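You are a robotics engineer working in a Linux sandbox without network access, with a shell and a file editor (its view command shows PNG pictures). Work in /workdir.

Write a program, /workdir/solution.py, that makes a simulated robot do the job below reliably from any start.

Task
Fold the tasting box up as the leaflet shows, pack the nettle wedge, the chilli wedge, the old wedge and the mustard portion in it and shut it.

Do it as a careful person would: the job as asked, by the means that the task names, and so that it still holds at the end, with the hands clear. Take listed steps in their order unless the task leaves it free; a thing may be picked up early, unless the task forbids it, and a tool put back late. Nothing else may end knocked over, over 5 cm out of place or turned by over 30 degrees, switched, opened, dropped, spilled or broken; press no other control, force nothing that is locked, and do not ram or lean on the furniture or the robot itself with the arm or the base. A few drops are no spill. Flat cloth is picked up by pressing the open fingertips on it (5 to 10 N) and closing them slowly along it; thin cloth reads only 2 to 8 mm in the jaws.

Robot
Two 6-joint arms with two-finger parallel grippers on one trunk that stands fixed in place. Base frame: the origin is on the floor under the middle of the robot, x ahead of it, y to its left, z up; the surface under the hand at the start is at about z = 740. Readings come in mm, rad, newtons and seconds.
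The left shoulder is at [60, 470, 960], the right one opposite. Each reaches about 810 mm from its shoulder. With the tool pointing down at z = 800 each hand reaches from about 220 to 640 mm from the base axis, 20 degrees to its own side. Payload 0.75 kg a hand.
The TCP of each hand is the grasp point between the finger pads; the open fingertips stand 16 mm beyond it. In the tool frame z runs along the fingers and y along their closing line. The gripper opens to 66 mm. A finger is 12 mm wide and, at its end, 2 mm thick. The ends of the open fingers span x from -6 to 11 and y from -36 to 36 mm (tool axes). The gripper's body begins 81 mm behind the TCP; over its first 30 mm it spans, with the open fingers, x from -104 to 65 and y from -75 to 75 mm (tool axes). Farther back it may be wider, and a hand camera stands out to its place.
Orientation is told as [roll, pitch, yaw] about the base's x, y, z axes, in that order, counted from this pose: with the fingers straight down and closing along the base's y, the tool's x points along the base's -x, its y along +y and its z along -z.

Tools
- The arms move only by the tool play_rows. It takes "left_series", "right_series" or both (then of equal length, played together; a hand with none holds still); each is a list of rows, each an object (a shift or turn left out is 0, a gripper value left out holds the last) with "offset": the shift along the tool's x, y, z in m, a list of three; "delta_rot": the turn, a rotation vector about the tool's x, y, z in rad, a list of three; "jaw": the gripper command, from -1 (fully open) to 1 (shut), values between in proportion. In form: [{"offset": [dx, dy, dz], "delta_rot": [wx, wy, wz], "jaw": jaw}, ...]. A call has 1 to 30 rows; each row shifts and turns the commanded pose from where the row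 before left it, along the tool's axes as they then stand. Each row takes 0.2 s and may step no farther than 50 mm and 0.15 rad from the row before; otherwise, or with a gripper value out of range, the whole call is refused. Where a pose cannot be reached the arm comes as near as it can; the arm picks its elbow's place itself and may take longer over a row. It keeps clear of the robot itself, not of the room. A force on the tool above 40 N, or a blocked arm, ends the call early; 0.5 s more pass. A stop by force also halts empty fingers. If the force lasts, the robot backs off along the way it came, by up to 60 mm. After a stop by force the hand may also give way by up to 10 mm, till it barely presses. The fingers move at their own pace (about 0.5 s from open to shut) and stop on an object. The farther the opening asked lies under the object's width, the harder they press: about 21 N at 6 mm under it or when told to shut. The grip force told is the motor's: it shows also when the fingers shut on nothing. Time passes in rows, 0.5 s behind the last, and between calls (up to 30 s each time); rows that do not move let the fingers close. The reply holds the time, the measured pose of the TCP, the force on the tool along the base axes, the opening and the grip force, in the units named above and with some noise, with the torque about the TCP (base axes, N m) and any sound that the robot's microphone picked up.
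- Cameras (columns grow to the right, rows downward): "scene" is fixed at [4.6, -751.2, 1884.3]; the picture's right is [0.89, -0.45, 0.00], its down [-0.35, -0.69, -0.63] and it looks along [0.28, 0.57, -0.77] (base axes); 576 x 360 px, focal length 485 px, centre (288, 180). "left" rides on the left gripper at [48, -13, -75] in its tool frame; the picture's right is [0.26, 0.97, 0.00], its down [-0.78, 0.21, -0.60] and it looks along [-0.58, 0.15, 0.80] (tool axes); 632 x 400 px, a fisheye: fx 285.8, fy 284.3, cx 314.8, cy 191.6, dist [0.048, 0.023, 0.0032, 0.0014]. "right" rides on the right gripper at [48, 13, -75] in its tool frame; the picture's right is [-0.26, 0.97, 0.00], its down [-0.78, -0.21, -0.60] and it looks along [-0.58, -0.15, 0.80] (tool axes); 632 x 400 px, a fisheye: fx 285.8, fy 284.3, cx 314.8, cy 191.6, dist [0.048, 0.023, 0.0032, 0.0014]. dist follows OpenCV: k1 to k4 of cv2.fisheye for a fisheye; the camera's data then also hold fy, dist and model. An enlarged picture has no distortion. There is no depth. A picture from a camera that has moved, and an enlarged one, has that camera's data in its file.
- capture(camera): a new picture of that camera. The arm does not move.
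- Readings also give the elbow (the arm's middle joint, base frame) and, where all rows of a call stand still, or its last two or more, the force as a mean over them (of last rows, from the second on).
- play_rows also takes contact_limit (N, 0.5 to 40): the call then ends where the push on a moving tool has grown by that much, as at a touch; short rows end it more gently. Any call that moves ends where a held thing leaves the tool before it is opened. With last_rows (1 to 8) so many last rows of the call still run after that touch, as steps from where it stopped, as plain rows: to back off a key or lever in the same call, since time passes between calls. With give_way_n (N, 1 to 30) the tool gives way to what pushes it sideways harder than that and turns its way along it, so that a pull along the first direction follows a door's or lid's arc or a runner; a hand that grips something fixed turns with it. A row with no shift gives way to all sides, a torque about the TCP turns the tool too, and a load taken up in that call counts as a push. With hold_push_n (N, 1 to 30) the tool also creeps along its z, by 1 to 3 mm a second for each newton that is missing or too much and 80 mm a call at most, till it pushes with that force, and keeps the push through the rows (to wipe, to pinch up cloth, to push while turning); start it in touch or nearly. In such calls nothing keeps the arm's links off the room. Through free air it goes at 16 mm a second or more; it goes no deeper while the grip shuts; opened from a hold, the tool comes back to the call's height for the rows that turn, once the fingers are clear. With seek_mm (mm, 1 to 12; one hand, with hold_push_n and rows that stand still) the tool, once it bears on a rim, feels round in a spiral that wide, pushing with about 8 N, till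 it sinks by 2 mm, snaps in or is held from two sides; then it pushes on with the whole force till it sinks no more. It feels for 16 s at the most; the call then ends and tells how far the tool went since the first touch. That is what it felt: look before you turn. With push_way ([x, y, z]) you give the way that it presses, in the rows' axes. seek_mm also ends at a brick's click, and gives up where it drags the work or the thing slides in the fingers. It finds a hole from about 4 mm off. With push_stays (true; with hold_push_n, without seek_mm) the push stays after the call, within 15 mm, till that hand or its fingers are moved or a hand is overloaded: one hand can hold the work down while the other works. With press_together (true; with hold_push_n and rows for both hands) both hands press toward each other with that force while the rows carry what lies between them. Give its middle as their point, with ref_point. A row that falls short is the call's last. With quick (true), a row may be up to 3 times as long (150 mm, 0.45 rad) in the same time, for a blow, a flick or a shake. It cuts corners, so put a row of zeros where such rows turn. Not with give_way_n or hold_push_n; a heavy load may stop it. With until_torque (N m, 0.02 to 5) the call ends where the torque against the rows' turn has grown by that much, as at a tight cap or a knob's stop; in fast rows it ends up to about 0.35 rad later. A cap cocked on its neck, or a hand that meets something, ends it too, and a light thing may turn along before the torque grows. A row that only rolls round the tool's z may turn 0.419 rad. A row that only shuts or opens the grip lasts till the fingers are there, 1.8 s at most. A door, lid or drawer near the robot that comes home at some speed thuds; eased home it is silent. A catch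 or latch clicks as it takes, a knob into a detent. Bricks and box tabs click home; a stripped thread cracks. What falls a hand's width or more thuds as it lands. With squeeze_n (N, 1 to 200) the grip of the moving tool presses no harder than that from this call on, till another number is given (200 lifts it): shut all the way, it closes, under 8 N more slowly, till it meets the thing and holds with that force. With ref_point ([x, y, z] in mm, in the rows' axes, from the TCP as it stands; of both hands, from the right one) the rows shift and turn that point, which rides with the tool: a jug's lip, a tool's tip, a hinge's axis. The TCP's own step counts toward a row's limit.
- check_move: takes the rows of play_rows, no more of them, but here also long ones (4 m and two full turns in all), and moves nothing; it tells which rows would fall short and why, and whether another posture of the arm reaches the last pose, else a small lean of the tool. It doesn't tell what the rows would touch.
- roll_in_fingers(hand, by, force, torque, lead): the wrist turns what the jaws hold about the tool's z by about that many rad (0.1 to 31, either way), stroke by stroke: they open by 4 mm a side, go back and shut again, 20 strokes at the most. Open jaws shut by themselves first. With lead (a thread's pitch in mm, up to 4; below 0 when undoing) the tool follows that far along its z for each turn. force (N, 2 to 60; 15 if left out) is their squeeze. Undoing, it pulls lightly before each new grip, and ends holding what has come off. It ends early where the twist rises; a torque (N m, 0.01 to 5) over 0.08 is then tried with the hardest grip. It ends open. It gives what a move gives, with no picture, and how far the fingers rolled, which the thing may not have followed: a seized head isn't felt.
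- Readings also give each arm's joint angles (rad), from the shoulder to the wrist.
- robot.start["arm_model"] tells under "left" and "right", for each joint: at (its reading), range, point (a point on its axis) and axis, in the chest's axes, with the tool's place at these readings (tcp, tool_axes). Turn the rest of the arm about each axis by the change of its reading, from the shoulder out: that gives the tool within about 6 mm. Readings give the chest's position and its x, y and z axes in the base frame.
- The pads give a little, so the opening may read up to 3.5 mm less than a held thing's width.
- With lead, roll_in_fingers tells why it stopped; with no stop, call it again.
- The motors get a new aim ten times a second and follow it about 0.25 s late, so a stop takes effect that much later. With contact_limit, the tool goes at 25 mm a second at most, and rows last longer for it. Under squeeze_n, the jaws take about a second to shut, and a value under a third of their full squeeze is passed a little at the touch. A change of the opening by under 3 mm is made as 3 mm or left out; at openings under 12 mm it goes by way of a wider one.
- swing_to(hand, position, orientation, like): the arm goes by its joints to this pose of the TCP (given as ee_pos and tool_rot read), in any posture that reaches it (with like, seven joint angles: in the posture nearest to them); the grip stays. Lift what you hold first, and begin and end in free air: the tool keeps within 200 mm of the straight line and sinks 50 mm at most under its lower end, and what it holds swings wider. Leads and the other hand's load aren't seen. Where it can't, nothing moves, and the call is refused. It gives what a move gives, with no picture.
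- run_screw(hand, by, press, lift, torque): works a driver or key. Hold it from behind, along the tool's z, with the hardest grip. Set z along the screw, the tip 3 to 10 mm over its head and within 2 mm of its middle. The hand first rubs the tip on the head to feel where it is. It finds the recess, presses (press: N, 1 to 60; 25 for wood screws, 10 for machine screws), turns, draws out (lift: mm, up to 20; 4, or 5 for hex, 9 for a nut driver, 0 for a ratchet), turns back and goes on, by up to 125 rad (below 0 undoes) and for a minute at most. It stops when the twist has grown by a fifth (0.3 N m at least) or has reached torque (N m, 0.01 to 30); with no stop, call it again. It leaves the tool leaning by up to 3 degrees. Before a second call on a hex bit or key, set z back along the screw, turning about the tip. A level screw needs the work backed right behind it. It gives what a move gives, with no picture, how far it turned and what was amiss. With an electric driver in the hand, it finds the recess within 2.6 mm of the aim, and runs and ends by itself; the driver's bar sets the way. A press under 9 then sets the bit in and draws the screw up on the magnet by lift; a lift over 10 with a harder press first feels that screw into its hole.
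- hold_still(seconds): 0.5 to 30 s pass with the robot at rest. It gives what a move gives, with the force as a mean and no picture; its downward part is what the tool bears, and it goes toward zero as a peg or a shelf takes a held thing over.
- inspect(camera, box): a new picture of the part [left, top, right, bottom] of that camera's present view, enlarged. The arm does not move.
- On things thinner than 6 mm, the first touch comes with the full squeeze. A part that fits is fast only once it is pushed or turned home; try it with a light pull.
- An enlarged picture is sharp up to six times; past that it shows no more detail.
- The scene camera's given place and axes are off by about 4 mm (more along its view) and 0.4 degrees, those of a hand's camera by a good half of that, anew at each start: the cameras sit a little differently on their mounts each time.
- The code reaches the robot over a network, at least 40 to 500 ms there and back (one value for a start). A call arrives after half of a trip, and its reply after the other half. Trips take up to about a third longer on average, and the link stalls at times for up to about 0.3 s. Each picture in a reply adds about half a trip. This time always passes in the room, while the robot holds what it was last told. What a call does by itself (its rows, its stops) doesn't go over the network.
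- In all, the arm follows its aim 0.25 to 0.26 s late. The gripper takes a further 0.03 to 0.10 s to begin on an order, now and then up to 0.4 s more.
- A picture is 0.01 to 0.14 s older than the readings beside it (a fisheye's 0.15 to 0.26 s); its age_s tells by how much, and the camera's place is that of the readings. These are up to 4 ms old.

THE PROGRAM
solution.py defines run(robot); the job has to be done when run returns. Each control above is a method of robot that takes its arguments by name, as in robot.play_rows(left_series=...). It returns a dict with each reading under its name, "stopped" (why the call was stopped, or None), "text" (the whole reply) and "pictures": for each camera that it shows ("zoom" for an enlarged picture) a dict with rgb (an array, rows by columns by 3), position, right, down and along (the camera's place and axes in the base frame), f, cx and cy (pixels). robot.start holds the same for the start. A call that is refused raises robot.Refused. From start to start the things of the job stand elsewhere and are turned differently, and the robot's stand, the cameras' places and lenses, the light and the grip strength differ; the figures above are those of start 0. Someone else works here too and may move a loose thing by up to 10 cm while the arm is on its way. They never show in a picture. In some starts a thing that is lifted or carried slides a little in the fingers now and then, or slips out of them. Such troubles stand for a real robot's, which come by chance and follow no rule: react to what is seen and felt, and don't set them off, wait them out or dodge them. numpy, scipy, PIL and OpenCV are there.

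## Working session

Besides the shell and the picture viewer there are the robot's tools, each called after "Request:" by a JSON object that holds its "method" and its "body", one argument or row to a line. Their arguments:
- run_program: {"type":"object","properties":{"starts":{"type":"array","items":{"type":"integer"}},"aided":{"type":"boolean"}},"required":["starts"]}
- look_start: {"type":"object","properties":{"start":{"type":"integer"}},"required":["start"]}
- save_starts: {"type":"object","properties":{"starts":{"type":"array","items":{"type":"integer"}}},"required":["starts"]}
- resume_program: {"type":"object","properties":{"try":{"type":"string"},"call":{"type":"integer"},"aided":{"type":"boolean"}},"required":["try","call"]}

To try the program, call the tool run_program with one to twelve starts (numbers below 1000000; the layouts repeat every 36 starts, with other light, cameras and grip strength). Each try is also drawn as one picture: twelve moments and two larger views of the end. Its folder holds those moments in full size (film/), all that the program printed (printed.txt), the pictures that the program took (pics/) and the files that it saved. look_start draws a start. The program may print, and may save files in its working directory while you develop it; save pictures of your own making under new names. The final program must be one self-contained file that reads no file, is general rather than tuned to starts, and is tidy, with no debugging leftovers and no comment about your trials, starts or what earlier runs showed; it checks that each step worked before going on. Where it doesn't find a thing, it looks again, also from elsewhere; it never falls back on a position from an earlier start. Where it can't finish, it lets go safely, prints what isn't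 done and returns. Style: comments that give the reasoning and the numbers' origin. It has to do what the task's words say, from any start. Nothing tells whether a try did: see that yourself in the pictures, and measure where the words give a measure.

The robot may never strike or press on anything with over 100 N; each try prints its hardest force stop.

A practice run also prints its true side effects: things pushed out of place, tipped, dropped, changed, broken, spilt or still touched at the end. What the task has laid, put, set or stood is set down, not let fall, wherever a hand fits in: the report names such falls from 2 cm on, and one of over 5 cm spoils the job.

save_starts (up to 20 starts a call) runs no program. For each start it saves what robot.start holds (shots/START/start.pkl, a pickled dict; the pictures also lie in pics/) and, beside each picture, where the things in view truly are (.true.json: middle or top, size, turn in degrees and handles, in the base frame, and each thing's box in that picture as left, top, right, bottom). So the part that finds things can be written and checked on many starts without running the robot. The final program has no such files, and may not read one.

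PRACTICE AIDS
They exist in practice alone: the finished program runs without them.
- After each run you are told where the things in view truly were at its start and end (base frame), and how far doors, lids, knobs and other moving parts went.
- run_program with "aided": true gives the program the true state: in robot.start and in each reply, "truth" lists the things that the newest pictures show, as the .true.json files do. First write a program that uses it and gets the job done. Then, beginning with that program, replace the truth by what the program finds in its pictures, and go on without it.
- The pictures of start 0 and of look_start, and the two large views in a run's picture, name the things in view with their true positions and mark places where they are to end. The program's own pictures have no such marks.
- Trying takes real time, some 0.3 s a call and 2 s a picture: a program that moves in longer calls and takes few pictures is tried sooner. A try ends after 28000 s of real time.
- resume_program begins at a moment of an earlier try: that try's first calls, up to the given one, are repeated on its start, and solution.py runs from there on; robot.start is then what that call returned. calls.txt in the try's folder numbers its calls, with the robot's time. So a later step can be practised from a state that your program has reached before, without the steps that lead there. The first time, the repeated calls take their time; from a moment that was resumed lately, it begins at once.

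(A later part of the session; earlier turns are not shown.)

```bash
cd /workdir; cat dev/src/70_job.py dev/src/90_dev.py; cat dev/exp/whole.py; cat dev/build.sh
```

```text
# ---------------------------------------------------------------------------------------------
# The job
# ---------------------------------------------------------------------------------------------

# The places of the box at which both hands reach all that a part of the work needs.
TRAY_PLACE, PACK_PLACE, LID_PLACE, SHUT_PLACE = vec(400, 60, 0), vec(350, 210, 0), vec(400, 150, 0), vec(385, 0, 0)
LOCKED = {"top": 88, "inner": 92, "near front ear": 90, "far front ear": 90}


class Job:
    """The steps of the job. A crease springs back to 0.66 * (angle - 15) degrees, so each free
    panel is bent to about 155 degrees to stay square, and every step ends with a look at it."""

    def __init__(self, rig):
        self.rig = rig
        self.box = self.packer = self.place = None

    def attempt(self, act, *arguments):
        """Do something to the box, and take the hands off it whether that works or not."""
        try:
            act(*arguments)
            self.box.release()
        except Trouble as why:
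            log('   STOPPED', why)
            self.box.holder = None
            self.rig.back_off()

    def until(self, done, act, tries, failure, guesses=({},), **ranges):
        """Act and look until a test passes. `ranges` are those of the creases that the act moves."""
        for count in range(tries):
            if done():
                return
            self.keep_within(16)
            self.attempt(act, count)
            self.box.see(guesses, **ranges)
        if not done():
            raise Trouble(failure)

    def astray(self):
        """How far the box, or a point 200 mm out on it, is from its place."""
        return np.abs((self.box.shape.place - self.place) * (1, 1, 200)).max()

    def keep_within(self, margin):
        """Slide the box back to its place. Slides that keep falling short are aimed beyond it."""
        most = vec(12, 12, 0.06)
        for share in (0, 0, 0.7, 0.7, 0.7, 0.7):
            if self.astray() < margin:
                return
            self.attempt(self.box.slide, self.place, share * np.clip(self.place - self.box.shape.place, -most, most))
            self.box.see()
        # If it is only a little off, the work goes on: each move checks its own reach.
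        if self.astray() > 25:
            raise Trouble("the box would not slide into place")

    def bring(self, place, middle, margin):
        self.place, self.box.middle = place, middle
        self.keep_within(margin)

    def for_arm(self, hand, place):
        """A place, shifted by the error of the foot of the arm whose reach it tests."""
        return place + np.r_[self.rig.arms[hand].error[6:8], 0]

    def swept(self, goal, angles):
        """The outlines that the box covers on its way to a place."""
        steps = [outlines(Shape(place, angles)) for place in np.linspace(self.box.shape.place, goal, 5)[1:]]
        return [np.vstack(panel) for panel in zip(*steps)]

    def prepare(self):
        self.box = Folder(self.rig, self.rig.calibrate())
        self.packer = Packer(self.box)
        goal = self.for_arm("left", TRAY_PLACE)
        # The left hand lies low beyond the blank's end when it lifts the front wall.
        hand = apply(flat(*goal), [(u, v, 0) for u in (-30, 30) for v in (200, 262)])
        tray = apply(flat(*self.for_arm("left", PACK_PLACE)), PANELS["floor"].corners)
        self.packer.clear(self.swept(goal, {}) + [hand, tray])
        self.box.shape = self.rig.find(self.box.shape)
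        self.bring(goal, 0, 5)

    def stand_up(self, name, hand, lift, push, top, least, **others):
        """Fold a side, wing or flap. `lift` and `push` are where to hold, and where along the crease to work."""
        box, pushed = self.box, []

        def fold(count):
            # The pushing pad is sure to catch an edge that stands at 11 degrees, and mostly one at 8.
            least_start = 20 if count - 1 in pushed else 11 if count < 3 else 8
            if box.angle(name) < least_start:
                box.hold(hand, lift[0], jaw=56, press=26)
                # The joints' friction falsifies the forces by some newtons, so each try takes others.
                box.start_fold(name, lift[1], *((24, 9), (22, 12), (24, 4))[count % 3])
            else:
                pushed.append(count)
                box.hold(hand, push[0], press=24)
                box.push_over(name, push[1], top + 4 * (box.angle(name) > 45))

        self.until(lambda: box.angle(name) > least, fold, 14, f"the {name} would not stay up",
                   **{name: (-3, 110)}, **others)

    def sides(self):
        for where in ("far", "near"):
            self.stand_up(where + " side", "right", ((0, -15), 70), ((0, 22), 43), 152, 82,
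                          **{f"{where} {end} ear": (-60, 20) for end in ("front", "back")})

    def ears(self):
        box, sides = self.box, {"far side": (70, 100), "near side": (70, 100)}
        # The back ears are bent farther and for longer: nothing pushes them square afterwards.
        for end, hand, spot, jaw, top, dwell in (("back", "left", (0, 50), 60, 163, 6),
                                                 ("front", "right", (0, -35), 50, 160, 1)):
            ears = [f"{where} {end} ear" for where in ("far", "near")]

            def fold(_):
                box.hold(hand, spot, jaw=jaw, tilt=22, press=22)
                for ear in ears:
                    if box.angle(ear) < 70:
                        box.fold_ear(ear, top, dwell)
                for side in sides if end == "front" else ():
                    box.nudge(side)

            self.until(lambda: min(map(box.angle, ears)) > 70, fold, 3, f"the {end} ears would not stay in",
                       **sides, **dict.fromkeys(ears, (-40, 120)))

    def front(self):
        box, rig = self.box, self.rig

        def lift(_):
            box.hold("right", (0, -35), jaw=50, tilt=22)
            box.lift_edge("front", 109.5)

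        def roll():
            clicks = rig.clicks
            box.hold("right", (0, -35), jaw=50, tilt=22)
            if box.roll_front():
                box.press_top()
            if rig.clicks > clicks:
                box.shape.angles.update(LOCKED, front=89.5)
                box.fixed = list(LOCKED)

        for _ in range(4):
            self.until(lambda: box.angle("front") > 6, lift, 10, "the front wall would not lift", front=(-3, 45))
            checkpoint(self, f'edge{_}')
            self.attempt(roll)
            if box.fixed:
                box.see(front=(40, 95))
            else:
                box.see([{"front": 6, "top": 0, "inner": 0}, {"front": 50, "top": 40, "inner": 10},
                         {"front": 50, "top": 55, "inner": 50}], front=(-3, 70), top=(0, 70), inner=(0, 70))
            # A wall that is not locked springs back to 50 degrees; a locked one may read 10 too low.
            if box.fixed and box.angle("front") > 70:
                box.shape.angles["front"] = 89.5
                return
            box.fixed = []
        raise Trouble("the inner wall's tabs would not click home")

    def pack(self):
        goal = self.for_arm("left", PACK_PLACE)
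        self.packer.clear(self.swept(goal, self.box.shape.angles))
        self.bring(goal, -110, 8)
        for name in PORTIONS:
            self.packer.pack(name)

    def wings(self):
        self.bring(self.for_arm("right", LID_PLACE), -225, 8)
        for where in ("far", "near"):
            self.stand_up(where + " wing", "left", ((0, -195), -280), ((0, -232), -255), 157, 85)
        # The flap is left short of square, so that it will spring against the front wall.
        self.stand_up("flap", "left", ((0, -195), 0), ((0, -240), 0), 125, 55)

    def shut(self):
        box = self.box

        def turned():
            return box.angle("back") + box.angle("lid")

        def lift(_):
            box.pinch_front()
            box.tuck_ear(1)
            box.tuck_ear(-1)
            box.raise_lid()

        def close(count):
            if turned() < 166:
                box.push_lid()
                if not box.tuck_flap():
                    return
            box.press_lid(min(8 + 4 * count, 16))

        self.bring(SHUT_PLACE, -50, 10)
        checkpoint(self, 'back')
        self.until(lambda: turned() > 14, lift, 3, "the lid would not lift", back=(0, 60), lid=(-6, 40))
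        checkpoint(self, 'raised')
        self.until(lambda: turned() > 174, close, 4, "the lid would not stay shut",
                   [{"back": 88, "lid": 92, "flap": 88}, {"back": 82, "lid": 58, "flap": 45},
                    {"back": 50, "lid": 52, "flap": 45}, {"back": 25, "lid": 0}],
                   back=(15, 90), lid=(-6, 96), flap=(0, 100))


# ======================= DEV ONLY =======================
import pickle, json, os
np.set_printoptions(precision=1, suppress=True, linewidth=220)
class Tap:
    def __init__(s, robot): s._r = robot; s.n = 0; s.last = robot.start; s.start = robot.start; s.Refused = robot.Refused; s.truth = {}; s.log = []; s.verbose = False
    def __getattr__(s, name):
        f = getattr(s._r, name)
        def call(**k):
            s.n += 1
            r = f(**k)
            if 'left_ee_pos' in r: s.last = r
            for t in r.get('truth') or []: s.truth[t['name'].replace('tasting box ', '')] = dict(t, n=s.n)
            snd = [l for l in r['text'].split('\n') if 'sound' in l.lower() or 'heard' in l.lower() or 'click' in l.lower()]
            if snd or r['stopped']: print('   call', s.n, name, snd, r['stopped'])
            if 'out of reach' in r['text']: print('   call', s.n, [l for l in r['text'].split('\n') if 'truth' not in l and 'joint' not in l][:12], {a: b for a, b in k.items()} if s.verbose else '')
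            return r
        return call
def checkpoint(obj, name, **extra):
    rig = getattr(obj, 'rig', obj); tap = rig.robot; rig.robot = None
    import sys, types; m = types.ModuleType(__name__); m.__dict__.update(globals()); sys.modules[__name__] = m
    pk = getattr(obj, 'packer', None); keep = pk and pk.views
    if pk: pk.views = []
    pickle.dump((obj, tap.n, extra), open(f'ck_{name}.pkl', 'wb')); rig.robot = tap
    if pk: pk.views = keep
    print(f'CHECKPOINT {name} call {tap.n}')
def restore(robot, path):
    class U(pickle.Unpickler):
        def find_class(s, m, n): return globals()[n] if n in globals() and 'numpy' not in m else super().find_class(m, n)
    obj, n, extra = U(open(path, 'rb')).load(); rig = getattr(obj, 'rig', obj); rig.robot = Tap(robot); rig.robot.n = n; rig.mute = False; rig.adrift = getattr(rig, 'adrift', set()); rig.usual = getattr(rig, 'usual', dict.fromkeys(('left', 'right', 'scene'), (vec(0.05, 0), np.log(120))))
    for a in rig.arms.values():
        if not hasattr(a, 'strain'): a.strain = np.zeros(6)
        if not hasattr(a, 'bias'): a.bias = np.zeros(6)
        if not hasattr(a, 'push'): a.push = np.zeros(3)
    return obj, extra
SHORT = {'right side': 'nS', 'left side': 'fS', 'right front ear': 'nFE', 'left front ear': 'fFE', 'right back ear': 'nBE', 'left back ear': 'fBE', 'front wall': 'FW', 'wall top': 'WT', 'inner wall': 'IW', 'back wall': 'BW', 'lid': 'LID', 'right lid wing': 'nW', 'left lid wing': 'fW', 'lid flap': 'FL'}
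def tr(rig):
    t = rig.robot.truth; b = t.get('tasting box')
    return (f"box {b['centre']} {(b['yaw'])%360-180:.0f} t{b['tilt']} " if b else '') + ' '.join(f"{v}={t[k]['now']:.0f}" + ('' if t[k]['n'] == rig.robot.n else '?') for k, v in SHORT.items() if k in t and abs(t[k]['now']) > 0.5)
def snap(rig, name, B, lo=(-170, -200, 0), hi=(170, 230, 130)):
    pts = apply(B, [(a, b, c) for a in (lo[0], hi[0]) for b in (lo[1], hi[1]) for c in (lo[2], hi[2])])
    v = rig.overview(pts); im = np.clip(v.rgb[..., ::-1], 0, 255).astype('u1').copy()
    cv2.putText(im, name, (4, 16), 0, 0.55, (0, 255, 255), 1); cv2.imwrite(f'snap_{rig.robot.n:04d}.png', im)
    return v
def st(rig, hand, B, tag=''):
    a = rig.arms[hand]; Bi = inverse(B)
    print(tag, hand[0], 'aim', apply(Bi, apply(a.tool(a.aim), TIP)), 'tip', apply(Bi, a.tip()), 'w', a.width, 'F', B[:3, :3].T @ a.force, tr(rig))
TRUE = {'right side': 'near side', 'left side': 'far side', 'right front ear': 'near front ear', 'left front ear': 'far front ear', 'right back ear': 'near back ear', 'left back ear': 'far back ear', 'front wall': 'front', 'wall top': 'top', 'inner wall': 'inner', 'back wall': 'back', 'lid': 'lid', 'right lid wing': 'near wing', 'left lid wing': 'far wing', 'lid flap': 'flap'}
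def true_angles(rig):
    t = rig.robot.truth; return {v: t[k]['now'] for k, v in TRUE.items() if k in t}
def hand_boxes(jaw):
    b = [('rail', (-22, -75, -98), (22, 75, -73)), ('mount', (-118, -25, -138), (-25, 25, -95)), ('cam', (20, -30, -97), (65, 30, -70)), ('wrist', (-35, -40, -230), (35, 40, -98))]
    for s in (1, -1):
        for z0, z1 in ((8, 16), (-2, 8), (-15, -2), (-30, -15), (-45, -30), (-73, -45)):
            f = min(1, (16 - (0.6 * z0 + 0.4 * z1)) / 73); y = sorted((s * jaw / 2, s * (jaw / 2 + 2 + 25 * f)))
            b.append(('finger' if z1 > -40 else 'fbase', (-4 - 26 * f, y[0], z0), (10 + 20 * f, y[1], z1)))
    return [n for n, _, _ in b], np.array([l for _, l, _ in b], float), np.array([h for _, _, h in b], float)
_G = np.array([(a, b, c) for a in np.linspace(0, 1, 5) for b in np.linspace(0, 1, 5) for c in np.linspace(0, 1, 5) if sum(x in (0, 1) for x in (a, b, c)) >= 2])
def hand_points(jaw):
    n, lo, hi = hand_boxes(jaw); return np.repeat(n, len(_G)), (lo[:, None] + (hi - lo)[:, None] * _G).reshape(-1, 3)
def to_hand(T, jaw, P):
    n, lo, hi = hand_boxes(jaw); Q = apply(inverse(T), P)[:, None]; d = np.maximum(lo - Q, Q - hi)
    return n, np.linalg.norm(np.maximum(d, 0), axis=2) + np.minimum(d.max(2), 0)
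def panel_points(B, angles):
    M = folded(angles); names, P = [], []
    for k, p in PANELS.items():
        c = p.corners + UP * 1.4
        if abs((M[k][2, 2]) - 1) < 1e-3 and abs(M[k][2, 3]) < 1: continue
        e = np.vstack([np.linspace(a, b, int(np.linalg.norm(b - a) / 6) + 2) for a, b in zip(c, np.roll(c, -1, 0))])
        e = np.vstack([e] + [c.mean(0) + (e[::2] - c.mean(0)) * f for f in (0.75, 0.5, 0.25)])
        P.append(apply(B @ M[k], e)); names += [k] * len(e)
    return np.array(names), (np.vstack(P) if P else np.zeros((0, 3)))
def clearances(rig, state, B=None, angles=None):
    """state: hand -> (q, jaw, push)"""
    out = {}; T = {h: rig.arms[h].tool(state[h][0]) for h in HANDS}
    def put_(k, d): out[k] = min(out.get(k, 999), d)
    for h, o in (HANDS, HANDS[::-1]):
        n, P = hand_points(state[h][1]); P = apply(T[h], P)
        m, d = to_hand(T[o], state[o][1], P); i, j = np.unravel_index(d.argmin(), d.shape); put_(f'{h[0]}.{n[i]}-{o[0]}.{m[j]}', d.min())
        body = n != 'finger'; i = P[body, 2].argmin(); put_(f'{h[0]}.{n[body][i]}-table', P[body, 2].min() - TABLE)
        a = rig.arms[h]; C = apply(a.nominal(state[h][0] + sum(a.loads(state[h][0], state[h][2]))), hand_points(state[h][1])[1])
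        put_(f'{h[0]}-platform', np.maximum(C[:, 0] - 180, C[:, 2] - 840).min())
        d = (590 + 0.577 * (P[:, 2] - TABLE) - P[:, 0]) * 0.866 + 999 * (np.abs(P[:, 1]) > 340); put_(f'{h[0]}.{n[d.argmin()]}-leaflet', d.min())
        q = state[h][0]; m = deg(np.minimum(q - Q_MIN, Q_MAX - q)); put_(f'{h[0]}-q{m.argmin() + 1}', m.min()); put_(f'{h[0]}-singular', abs(deg(q[4])))
        put_(f'{h[0]}-reach', 606 - np.linalg.norm(a.links(state[h][0])[1] - a.shoulder))
        if angles:
            pn, PP = panel_points(B, angles)
            if len(PP):
                m, d = to_hand(T[h], state[h][1], PP); d = d[:, [k != 'finger' for k in m]]; m = [k for k in m if k != 'finger']
                i, j = np.unravel_index(d.argmin(), d.shape); put_(f'{h[0]}.{m[j]}-{pn[i]}', d.min())
    return out
WORST = {}
_play = Rig.play
def _checked(self, tracks, **options):
    if getattr(self, 'watch', True) and isinstance(self.robot, Tap):
        worst = {}; st_ = {h: (a.aim, a.width if a.jaw is None else a.jaw, a.push) for h, a in self.arms.items()}
        B = truthB(self) if 'tasting box' in self.robot.truth else None; ang = true_angles(self) if B is not None else None
        if B is None: B, ang = getattr(self, 'devB', None), getattr(self, 'devang', None)
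        for i in range(max(len(t) for t in tracks.values())):
            for h, t in tracks.items():
                s = t[min(i, len(t) - 1)]; st_[h] = (s[0], st_[h][1] if s[1] is None else s[1], s[2] if len(s) > 2 and s[2] is not None else np.zeros(3))
            for k, d in clearances(self, st_, B, ang).items(): worst[k] = min(worst.get(k, 999), d)
        for k, d in worst.items(): WORST[k] = min(WORST.get(k, 999), d)
        bad = {k: round(d) for k, d in worst.items() if d < (3 if 'finger' in k else 4 if '-q' in k or 'sing' in k else 10)}
        if bad and not getattr(self, 'mute', False) and bad != getattr(self, 'lastbad', None): print('   !! call', self.robot.n + 1, bad)
        self.lastbad = bad
    return _play(self, tracks, **options)
Rig.play = _checked
def shot(rig, hand, name=''):
    im = rig.robot.capture(camera=hand)['pictures'][hand]['rgb'][..., ::-1].copy()
    cv2.putText(im, name, (4, 16), 0, 0.55, (0, 255, 255), 1); cv2.imwrite(f'snap_{rig.robot.n:04d}.png', im)
import traceback, sys
def guarded(f):
    def g(robot):
        try: f(robot)
        except Exception as e: print('EXC', repr(e), [(x.name, x.lineno) for x in traceback.extract_tb(sys.exc_info()[2])][1:])
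    return g
def quiet(f):
    """prints go to log.txt, so that the tool's reply stays short"""
    def g(robot):
        out = sys.stdout; sys.stdout = open('log.txt', 'w', buffering=1)
        try: guarded(f)(robot)
        finally: sys.stdout = out
        print(open('log.txt').read()[-200:].split('\n', 1)[-1])
    return g
log = print
def short(k): return {v: SHORT[t] for t, v in TRUE.items()}.get(k, k)
def dev_seen(f, views, shape, ranges):
    rig = f.rig; t = true_angles(rig); n = rig.robot.n
    print(f'SEE {n} {shape.values([])} n{shape.support}', ' '.join(f"{short(k)}={a:.0f}" + (f"({t[k]:.0f})" if k in t else '') for k, a in shape.angles.items() if k not in f.fixed), tr(rig)[:32] if t else '')
    pickle.dump(dict(views=[(v.lens, v.T, cv2.imencode('.png', np.clip(v.raw, 0, 255).astype('u1'))[1]) for v in views], before=(f.shape.place, f.shape.angles), after=(shape.place, shape.angles), ranges=ranges, fixed=list(f.fixed), truth=t), open(f'see_{n:04d}.pkl', 'wb'))
def dev_note(f, hand, F, tag):
    rig = f.rig; a, b = f.finger(hand, F, -1), f.finger(hand, F, 1); t = rig.robot.truth
    ch = ' '.join(f"{v}={t[k]['now']:.0f}" for k, v in SHORT.items() if k in t and t[k]['n'] == rig.robot.n and abs(t[k]['now'] - f.angle(TRUE[k])) > 2.5 and (not getattr(f, 'only', None) or v in f.only))
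    print(f"  {tag}: in({a[0]:.1f},{a[2]:.1f}) out({b[0]:.1f},{b[2]:.1f}) g{rig.robot.last.get(hand + '_grasp_force', 0):.0f} F{F[:3, :3].T @ felt(rig.arms[hand])} {ch}" + (f" TILT{t['tasting box']['tilt']}" if t.get('tasting box', {}).get('tilt', 0) > 1 else ''))
def felt(a):
    J = np.stack([a.loads(a.q, d)[1] for d in np.eye(3)], 1)
    w = STIFFNESS / STIFFNESS.max()
    return np.linalg.lstsq(J * w[:, None] ** 0.5, (a.aim + a.strain - a.q) * w ** 0.5, rcond=None)[0]
_vinit = View.__init__
def _vi(self, picture, T, mount=None, usual=None): _vinit(self, picture, T, mount, usual); self.raw = picture['rgb']
View.__init__ = _vi
def truthB(rig):
    b = rig.robot.truth['tasting box']; return flat(b['centre'][0], b['centre'][1], rad(b['yaw'] - 180))
def dev_item(rig, name, hand):
    t = rig.robot.truth.get(name)
    if not t: return ''
    return f"tip {rig.arms[hand].tip()} true {t['centre']} y{t['yaw']} t{t['tilt']}" + ('' if t['n'] == rig.robot.n else '?')
def dev_lid(box, tag):
    rig = box.rig; F = box.shape.frame; b = rig.robot.truth.get('tasting box', {'centre': [], 'tilt': ''})
    print(' ', tag, 'L', box.finger('left', F)[1:], rig.arms['left'].force[1:], 'R', *[box.finger('right', F @ crease(NONE, V), k)[::2] for k in (1, -1)], rig.arms['right'].force[1:], 'box', b['centre'][:2], b['tilt'],
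          ' '.join(f"{SHORT[k]}={t['now']:.0f}" + ('' if t['n'] == rig.robot.n else '?') for k, t in rig.robot.truth.items() if k in ('lid', 'back wall', 'lid flap')))
_aread = Arm.read
def _ar(self, reply): _aread(self, reply); self.force = np.array(reply[self.name + "_wrist_force"])
Arm.read = _ar
def dev_true(rig, name):
    t = rig.robot.truth.get({v: k for k, v in TRUE.items()}[name])
    return f"{short(name)}[{t['now']}{'' if t['n'] == rig.robot.n else '?'}]" if t else short(name)
_run = run
Rig.watch = False
def run(robot):
    tap = Tap(robot)
    try: _run(tap)
    finally:
        class R: robot = tap
        r = tap.capture(camera='scene'); print('END', r.get('time_s'), tap.n, tr(R))
#!/bin/bash
cd /workdir; cat dev/src/*.py $1 > solution.py; echo 'run = quiet(run)' >> solution.py; python3 -m py_compile solution.py
```

```bash
cd /workdir; ls runs/116_start124; cat runs/116_start124/printed.txt; sed -n '640,760p' runs/116_start124/calls.txt | cut -c1-110 | awk 'NR%3==0'; ls runs/116_start124/pics | tail -50 | grep png; df -h /workdir | tail -1
```

```text
calls.txt
film
film.png
pics
printed.txt
solution.py
Not done: pack the portions, fold the wings and the flap in, shut the lid (the old wedge is not to be found).
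642 1291.7 s capture
645 1297.6 s play_rows
648 1300.8 s play_rows
651 1303.7 s play_rows
654 1306.9 s play_rows
657 1318.1 s play_rows
660 1322.6 s play_rows
663 1329.5 s capture
666 1337.3 s play_rows
669 1341.2 s play_rows
672 1346.2 s play_rows
675 1349.5 s play_rows
678 1352.1 s play_rows
681 1355.3 s play_rows
684 1362.8 s play_rows
687 1369.6 s swing_to
690 1377.1 s hold_still
693 1381.7 s play_rows
696 1386.3 s capture
699 1390.3 s capture
702 1395.7 s capture
705 1400.2 s capture
708 1403.0 s hold_still
711 1405.0 s play_rows
714 1406.6 s capture
717 1409.2 s capture
720 1411.8 s capture
723 1445.1 s capture
726 1449.1 s capture
729 1454.5 s capture
732 1459.0 s capture
735 1464.5 s capture
738 1467.3 s hold_still
741 1469.2 s play_rows
744 1470.8 s capture
747 1473.5 s capture
750 1476.1 s capture
753 1509.4 s capture
756 1513.4 s capture
759 1518.8 s capture
770_left.png
771_right.png
774_left.png
775_right.png
777_scene.png
780_right.png
783_right.png
786_right.png
789_right.png
792_left.png
793_right.png
796_left.png
797_right.png
800_left.png
801_right.png
804_left.png
805_right.png
807_scene.png
810_right.png
813_right.png
816_right.png
819_right.png
822_right.png
825_right.png
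828_right.png
/dev/vda        252G  9.9G   72G  13% /
```

```bash
cd /workdir; ls runs/116_start124/pics | grep png | awk -F_ '$1>=655' | tr '\n' ' '; cat dev/src/30_vision.py; cat dev/load.py; cat runs/116_start124/pics/780_right.json | head -c 600
```

```text
660_left.png 661_right.png 665_left.png 672_left.png 684_left.png 685_right.png 689_left.png 693_left.png 694_right.png 698_right.png 706_right.png 719_left.png 720_right.png 724_right.png 727_right.png 734_right.png 748_left.png 749_right.png 753_right.png 756_right.png 759_right.png 762_left.png 763_right.png 766_left.png 767_right.png 770_left.png 771_right.png 774_left.png 775_right.png 777_scene.png 780_right.png 783_right.png 786_right.png 789_right.png 792_left.png 793_right.png 796_left.png 797_right.png 800_left.png 801_right.png 804_left.png 805_right.png 807_scene.png 810_right.png 813_right.png 816_right.png 819_right.png 822_right.png 825_right.png 828_right.png 

# ---------------------------------------------------------------------------------------------
# Pictures
# ---------------------------------------------------------------------------------------------

# Colours are told by log(red / green) and log(blue / green), which shade hardly changes. Each
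# picture is balanced so that the table has its usual colour, the mean over many lights.
TABLE_HUE, CARD_HUE = vec(-0.27, -0.20), vec(0.13, -0.28)


def camera_pose(picture):
    R = np.stack([picture["right"], picture["down"], picture["along"]], 1)
    return pose(picture["position"], Rotation.from_matrix(R).as_matrix())


class View:
    """A picture, the true pose T of its camera, and the colour measures taken from it.

    `mount` is the camera's pose on its tool, if it rides on one. `usual` is the camera's colour
    cast and the table's brightness in a picture that showed plenty of table.
    """

    def __init__(self, picture, T, mount=None, usual=None):
        self.lens = {k: picture[k] for k in ("f", "fy", "cx", "cy", "dist") if k in picture}
        self.T, self.mount = T, mount
        self.rgb = cv2.GaussianBlur(picture["rgb"].astype(np.float32), (0, 0), 0.7)
        logs = np.log(self.rgb + 4)
        self.light = logs.mean(2)
        self.hue = logs[..., ::2] - logs[..., 1:2]
        # Where the table has to be, it is the greenest thing of any size.
        hues = np.stack([self.on_table(self.hue[..., k], (300, 600), 560)[2].ravel() for k in (0, 1)], 1)
        lights = self.on_table(self.light, (300, 600), 560)[2].ravel()
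        hues, lights = hues[lights > np.log(60)], lights[lights > np.log(60)]
        self.cast, self.table_light = usual or (np.zeros(2), np.log(120))
        if len(hues) > 50:
            table = hues[:, 0] < np.percentile(hues[:, 0], 5) + 0.1
            cast = np.median(hues[table], 0) - TABLE_HUE
            # If card fills the view, the cast comes out 0.4 too red.
            if usual is None or cast[0] < self.cast[0] + 0.17:
                self.cast, self.table_light = cast, np.median(lights[table])
        self.hue = self.hue - self.cast
        # Red against blue, scaled to 0 on the table and 1 on card; the grey robot reads 0.15.
        self.card = (self.hue - TABLE_HUE) @ (1, -1) / ((CARD_HUE - TABLE_HUE) @ (1, -1))
        # Green against red: 1 on the table, 0 on card and 0.3 on grey.
        self.green = (CARD_HUE[0] - self.hue[..., 0]) / (CARD_HUE[0] - TABLE_HUE[0])

    def project(self, X, T=None):
        T = self.T if T is None else T
        Y = (X - T[:3, 3]) @ T[:3, :3]
        lens = self.lens
        if lens.get("dist") is not None:
            r = np.hypot(Y[..., 0], Y[..., 1]) + 1e-9
            t = np.arctan2(r, Y[..., 2])
            s = t * np.polyval(np.r_[lens["dist"][::-1], 1], t * t) / r
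        else:
            s = 1 / np.maximum(Y[..., 2], 1.0)
        return np.stack([lens["f"] * Y[..., 0] * s + lens["cx"],
                         lens.get("fy", lens["f"]) * Y[..., 1] * s + lens["cy"]], -1)

    def sample(self, image, px):
        """The image's values at pixels; nan outside it."""
        return map_coordinates(image, [px[..., 1] - 0.5, px[..., 0] - 0.5], order=1, cval=np.nan)

    def unhidden(self, X):
        """Which points are sure not to be hidden by the robot: those above or between the open
        fingers, whose lower edges run from x = -8 at the tips back at a slope of 0.36."""
        if self.mount is None:
            return np.zeros(len(X), bool)
        eye, rays = self.mount[:3, 3], (X - self.T[:3, 3]) @ self.T[:3, :3] @ self.mount[:3, :3].T
        edge = vec(1, 0, -0.36)
        reach = (vec(-8, 0, 16) - eye) @ edge / np.minimum(rays @ edge, -1e-6)
        return (rays[:, 0] > -0.36 * rays[:, 2]) | (np.abs(eye[1] + reach * rays[:, 1]) < 29)

    def on_table(self, image, depth=(100, 900), width=760, cell=4.0):
        """An image laid onto the table's plane: the cells' x and y, and the values."""
        x, y = np.meshgrid(np.arange(*depth, cell), np.arange(-width, width, cell), indexing="ij")
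        return x, y, self.sample(image, self.project(np.stack([x, y, np.full_like(x, TABLE)], -1)))
import glob, pickle, sys
for f in sorted(glob.glob('/workdir/dev/src/*.py')): exec(open(f).read())
class _R:
    start = {}; Refused = Exception
def load_ck(path):
    return restore(_R, path)
{"position": [439.7, -370.1, 931.7], "right": [0.1066, 0.9927, 0.057], "down": [0.669, -0.1141, 0.7345], "along": [0.7356, -0.0402, -0.6763], "f": 285.8, "cx": 314.8, "cy": 191.6, "fy": 284.3, "dist": [0.048, 0.023, 0.0032, 0.0014], "model": "fisheye", "age_s": 0.19}
```

```bash
cd /workdir; python3 - <<'E'
import cv2,numpy as np,glob
fs=[f for f in sorted(glob.glob('runs/116_start124/pics/*_right.png')) if 685<int(f.split('/')[-1].split('_')[0])<735]
print(fs)
ims=[]
for f in fs[:9]:
    im=cv2.imread(f); cv2.putText(im,f.split('/')[-1],(5,20),0,0.7,(0,255,255),2); ims.append(im)
while len(ims)%3: ims.append(np.zeros_like(ims[0]))
cv2.imwrite('/tmp/m.png',np.vstack([np.hstack(ims[i:i+3]) for i in range(0,len(ims),3)]))
E
```

```text
['runs/116_start124/pics/694_right.png', 'runs/116_start124/pics/698_right.png', 'runs/116_start124/pics/706_right.png', 'runs/116_start124/pics/720_right.png', 'runs/116_start124/pics/724_right.png', 'runs/116_start124/pics/727_right.png', 'runs/116_start124/pics/734_right.png']
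```

View /tmp/m.png

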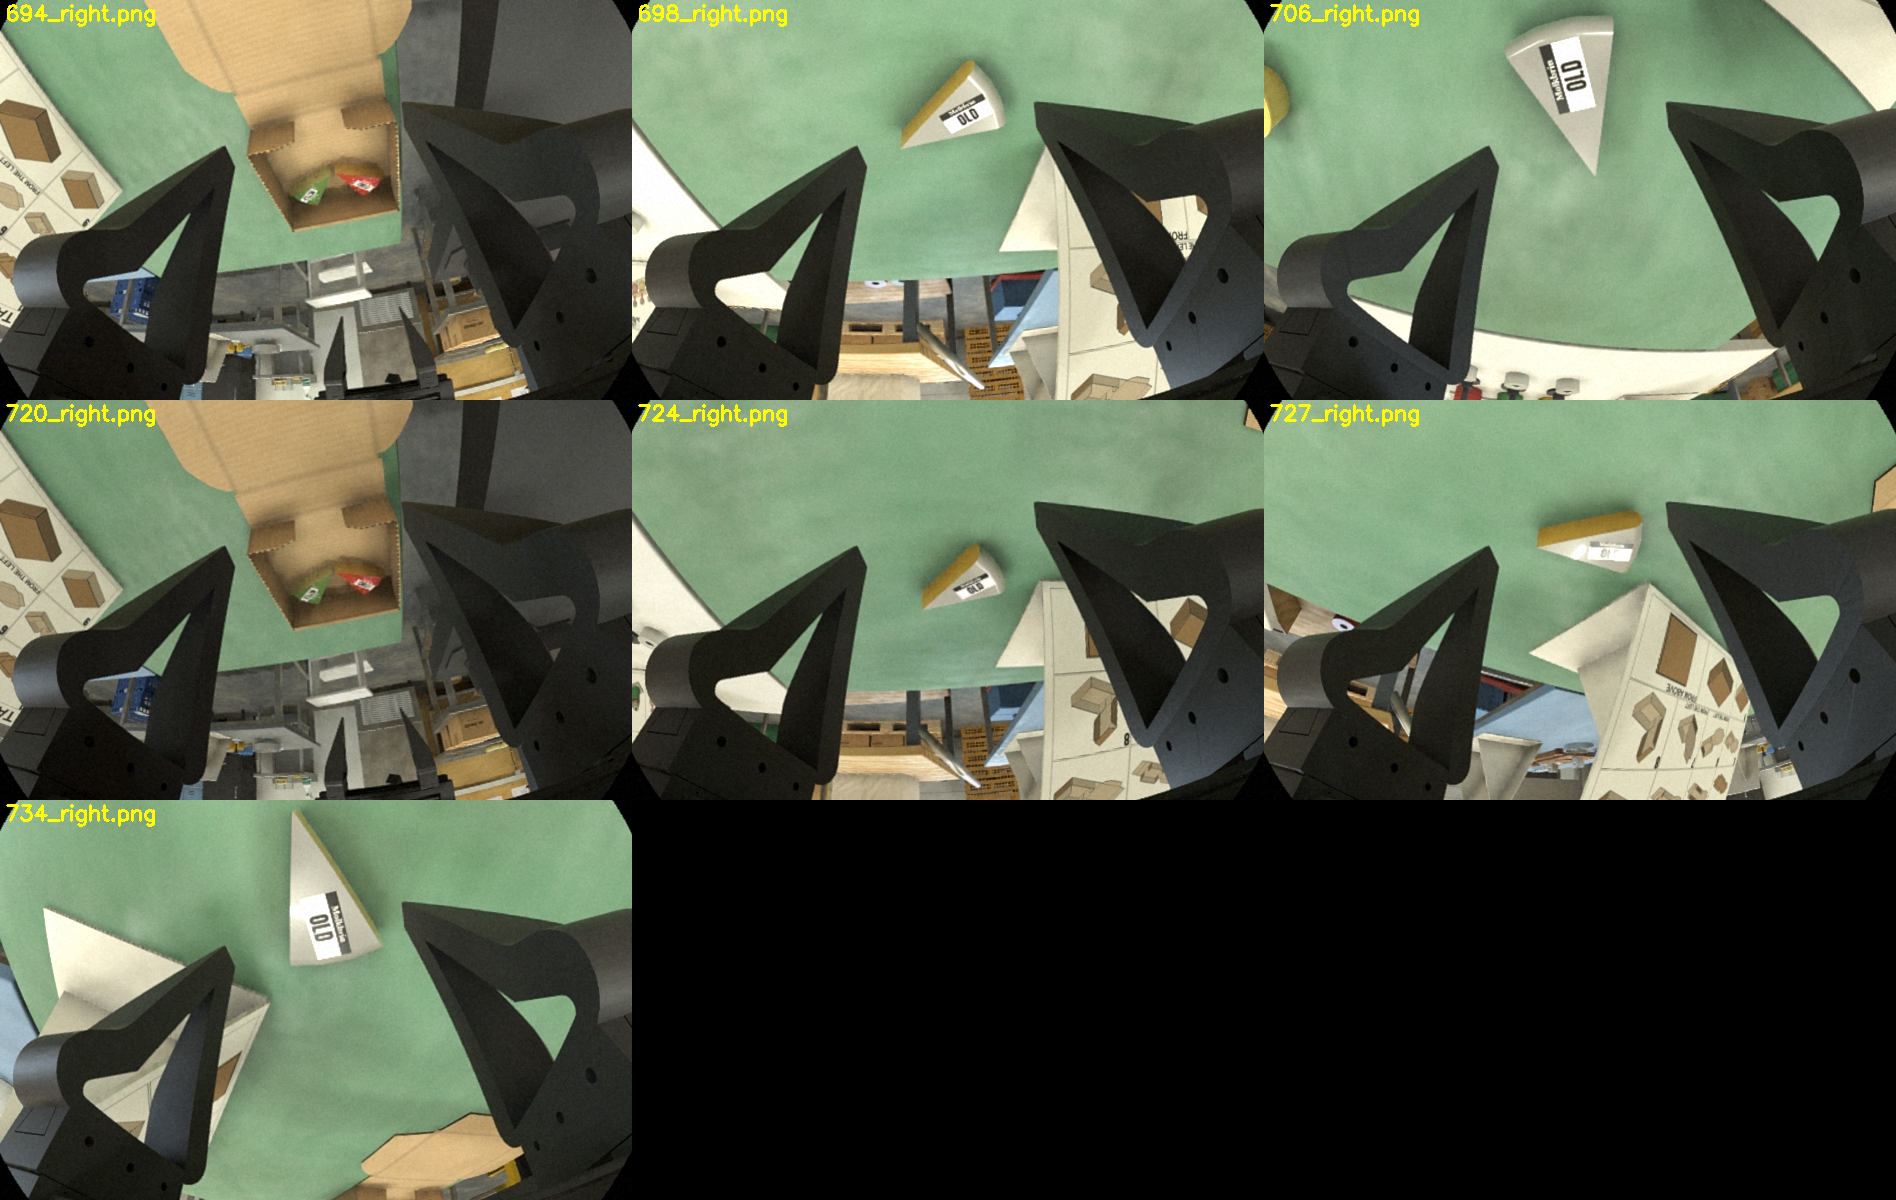

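```bash
cd /workdir; python3 - <<'E'
import cv2,numpy as np,glob
fs=[f'runs/116_start124/pics/{n}_right.png' for n in (753,756,759,780,783,786)]
ims=[]
for f in fs[:9]:
    im=cv2.imread(f); cv2.putText(im,f.split('/')[-1],(5,20),0,0.7,(0,255,255),2); ims.append(im)
cv2.imwrite('/tmp/m.png',np.vstack([np.hstack(ims[i:i+3]) for i in range(0,len(ims),3)]))
E
```

```text
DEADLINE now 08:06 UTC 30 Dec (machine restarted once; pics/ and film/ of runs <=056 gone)
Run 056: colour thresholds fail on starts 8, 14 (need adaptive). Straddle FAILS on 13 and 10 (fragile) -> try direct lift w/ holder and N~14. ck: 056_start13 call 74 ck_drag, 056_start10 call 82 ck_drag. dev/alltruth.pkl = truth of all 36 layouts.
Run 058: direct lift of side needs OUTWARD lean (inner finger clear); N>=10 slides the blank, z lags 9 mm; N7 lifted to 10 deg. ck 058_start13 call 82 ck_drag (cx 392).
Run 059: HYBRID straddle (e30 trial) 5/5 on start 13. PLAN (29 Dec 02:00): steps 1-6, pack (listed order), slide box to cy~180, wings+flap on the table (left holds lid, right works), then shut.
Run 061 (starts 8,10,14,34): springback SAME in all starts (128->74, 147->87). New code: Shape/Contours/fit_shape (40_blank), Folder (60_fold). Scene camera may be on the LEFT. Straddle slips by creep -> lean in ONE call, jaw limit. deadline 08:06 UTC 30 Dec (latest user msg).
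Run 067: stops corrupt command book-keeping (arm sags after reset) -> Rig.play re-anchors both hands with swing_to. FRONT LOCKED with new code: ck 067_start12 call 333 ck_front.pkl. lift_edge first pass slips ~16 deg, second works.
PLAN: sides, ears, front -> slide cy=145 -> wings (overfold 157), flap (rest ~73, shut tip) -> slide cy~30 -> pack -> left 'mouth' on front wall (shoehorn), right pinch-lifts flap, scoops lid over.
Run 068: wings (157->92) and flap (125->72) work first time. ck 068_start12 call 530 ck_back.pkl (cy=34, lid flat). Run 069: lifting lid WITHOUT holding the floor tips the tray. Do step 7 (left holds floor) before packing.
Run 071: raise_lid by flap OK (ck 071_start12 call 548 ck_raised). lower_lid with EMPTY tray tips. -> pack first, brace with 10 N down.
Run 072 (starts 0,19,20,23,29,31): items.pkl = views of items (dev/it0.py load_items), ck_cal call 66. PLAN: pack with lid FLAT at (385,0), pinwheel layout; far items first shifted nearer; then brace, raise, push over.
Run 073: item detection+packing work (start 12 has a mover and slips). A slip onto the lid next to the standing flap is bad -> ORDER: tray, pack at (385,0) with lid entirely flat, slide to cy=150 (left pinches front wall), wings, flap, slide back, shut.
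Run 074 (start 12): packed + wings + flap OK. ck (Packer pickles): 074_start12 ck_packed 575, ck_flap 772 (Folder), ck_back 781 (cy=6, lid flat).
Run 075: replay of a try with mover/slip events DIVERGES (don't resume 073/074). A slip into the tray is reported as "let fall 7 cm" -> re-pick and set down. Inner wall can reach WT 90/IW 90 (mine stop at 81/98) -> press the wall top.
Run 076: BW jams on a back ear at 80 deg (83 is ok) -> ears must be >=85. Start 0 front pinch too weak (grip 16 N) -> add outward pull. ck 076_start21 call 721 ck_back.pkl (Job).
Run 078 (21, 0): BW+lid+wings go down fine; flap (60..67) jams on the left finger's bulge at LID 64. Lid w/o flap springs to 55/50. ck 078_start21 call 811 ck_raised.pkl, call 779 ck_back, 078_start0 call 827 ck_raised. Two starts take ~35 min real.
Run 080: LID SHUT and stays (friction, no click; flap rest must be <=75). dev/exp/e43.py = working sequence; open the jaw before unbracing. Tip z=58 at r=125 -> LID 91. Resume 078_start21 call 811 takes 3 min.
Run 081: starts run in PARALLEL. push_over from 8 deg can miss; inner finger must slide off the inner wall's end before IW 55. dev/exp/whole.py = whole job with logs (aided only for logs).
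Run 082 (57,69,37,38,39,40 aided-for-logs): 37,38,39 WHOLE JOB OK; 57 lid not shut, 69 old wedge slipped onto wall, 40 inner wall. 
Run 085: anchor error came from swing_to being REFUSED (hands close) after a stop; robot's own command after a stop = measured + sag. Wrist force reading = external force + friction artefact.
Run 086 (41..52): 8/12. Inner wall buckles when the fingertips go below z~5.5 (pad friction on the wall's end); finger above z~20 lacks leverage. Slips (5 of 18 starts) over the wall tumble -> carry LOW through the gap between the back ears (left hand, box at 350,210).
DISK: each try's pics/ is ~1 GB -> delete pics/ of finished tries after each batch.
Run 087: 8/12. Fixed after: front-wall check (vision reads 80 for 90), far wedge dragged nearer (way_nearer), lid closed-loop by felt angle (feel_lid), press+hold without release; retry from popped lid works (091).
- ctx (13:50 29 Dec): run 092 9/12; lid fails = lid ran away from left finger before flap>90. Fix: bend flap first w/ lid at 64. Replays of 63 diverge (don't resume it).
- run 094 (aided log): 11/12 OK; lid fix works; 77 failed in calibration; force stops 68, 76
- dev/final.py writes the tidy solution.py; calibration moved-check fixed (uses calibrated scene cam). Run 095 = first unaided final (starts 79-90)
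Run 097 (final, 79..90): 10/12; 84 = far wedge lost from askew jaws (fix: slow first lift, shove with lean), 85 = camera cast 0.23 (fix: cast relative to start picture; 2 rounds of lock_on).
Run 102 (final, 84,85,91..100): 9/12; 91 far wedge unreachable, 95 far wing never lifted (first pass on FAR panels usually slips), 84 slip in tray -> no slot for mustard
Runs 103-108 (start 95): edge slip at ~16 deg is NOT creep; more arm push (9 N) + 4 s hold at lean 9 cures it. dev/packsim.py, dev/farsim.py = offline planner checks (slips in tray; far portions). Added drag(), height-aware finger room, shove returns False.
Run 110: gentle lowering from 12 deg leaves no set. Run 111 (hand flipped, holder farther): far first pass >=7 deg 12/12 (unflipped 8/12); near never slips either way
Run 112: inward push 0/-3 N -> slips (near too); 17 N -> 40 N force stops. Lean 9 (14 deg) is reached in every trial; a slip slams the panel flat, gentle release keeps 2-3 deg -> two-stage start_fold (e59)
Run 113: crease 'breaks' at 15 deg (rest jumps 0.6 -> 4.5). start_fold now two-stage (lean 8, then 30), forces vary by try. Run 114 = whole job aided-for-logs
```

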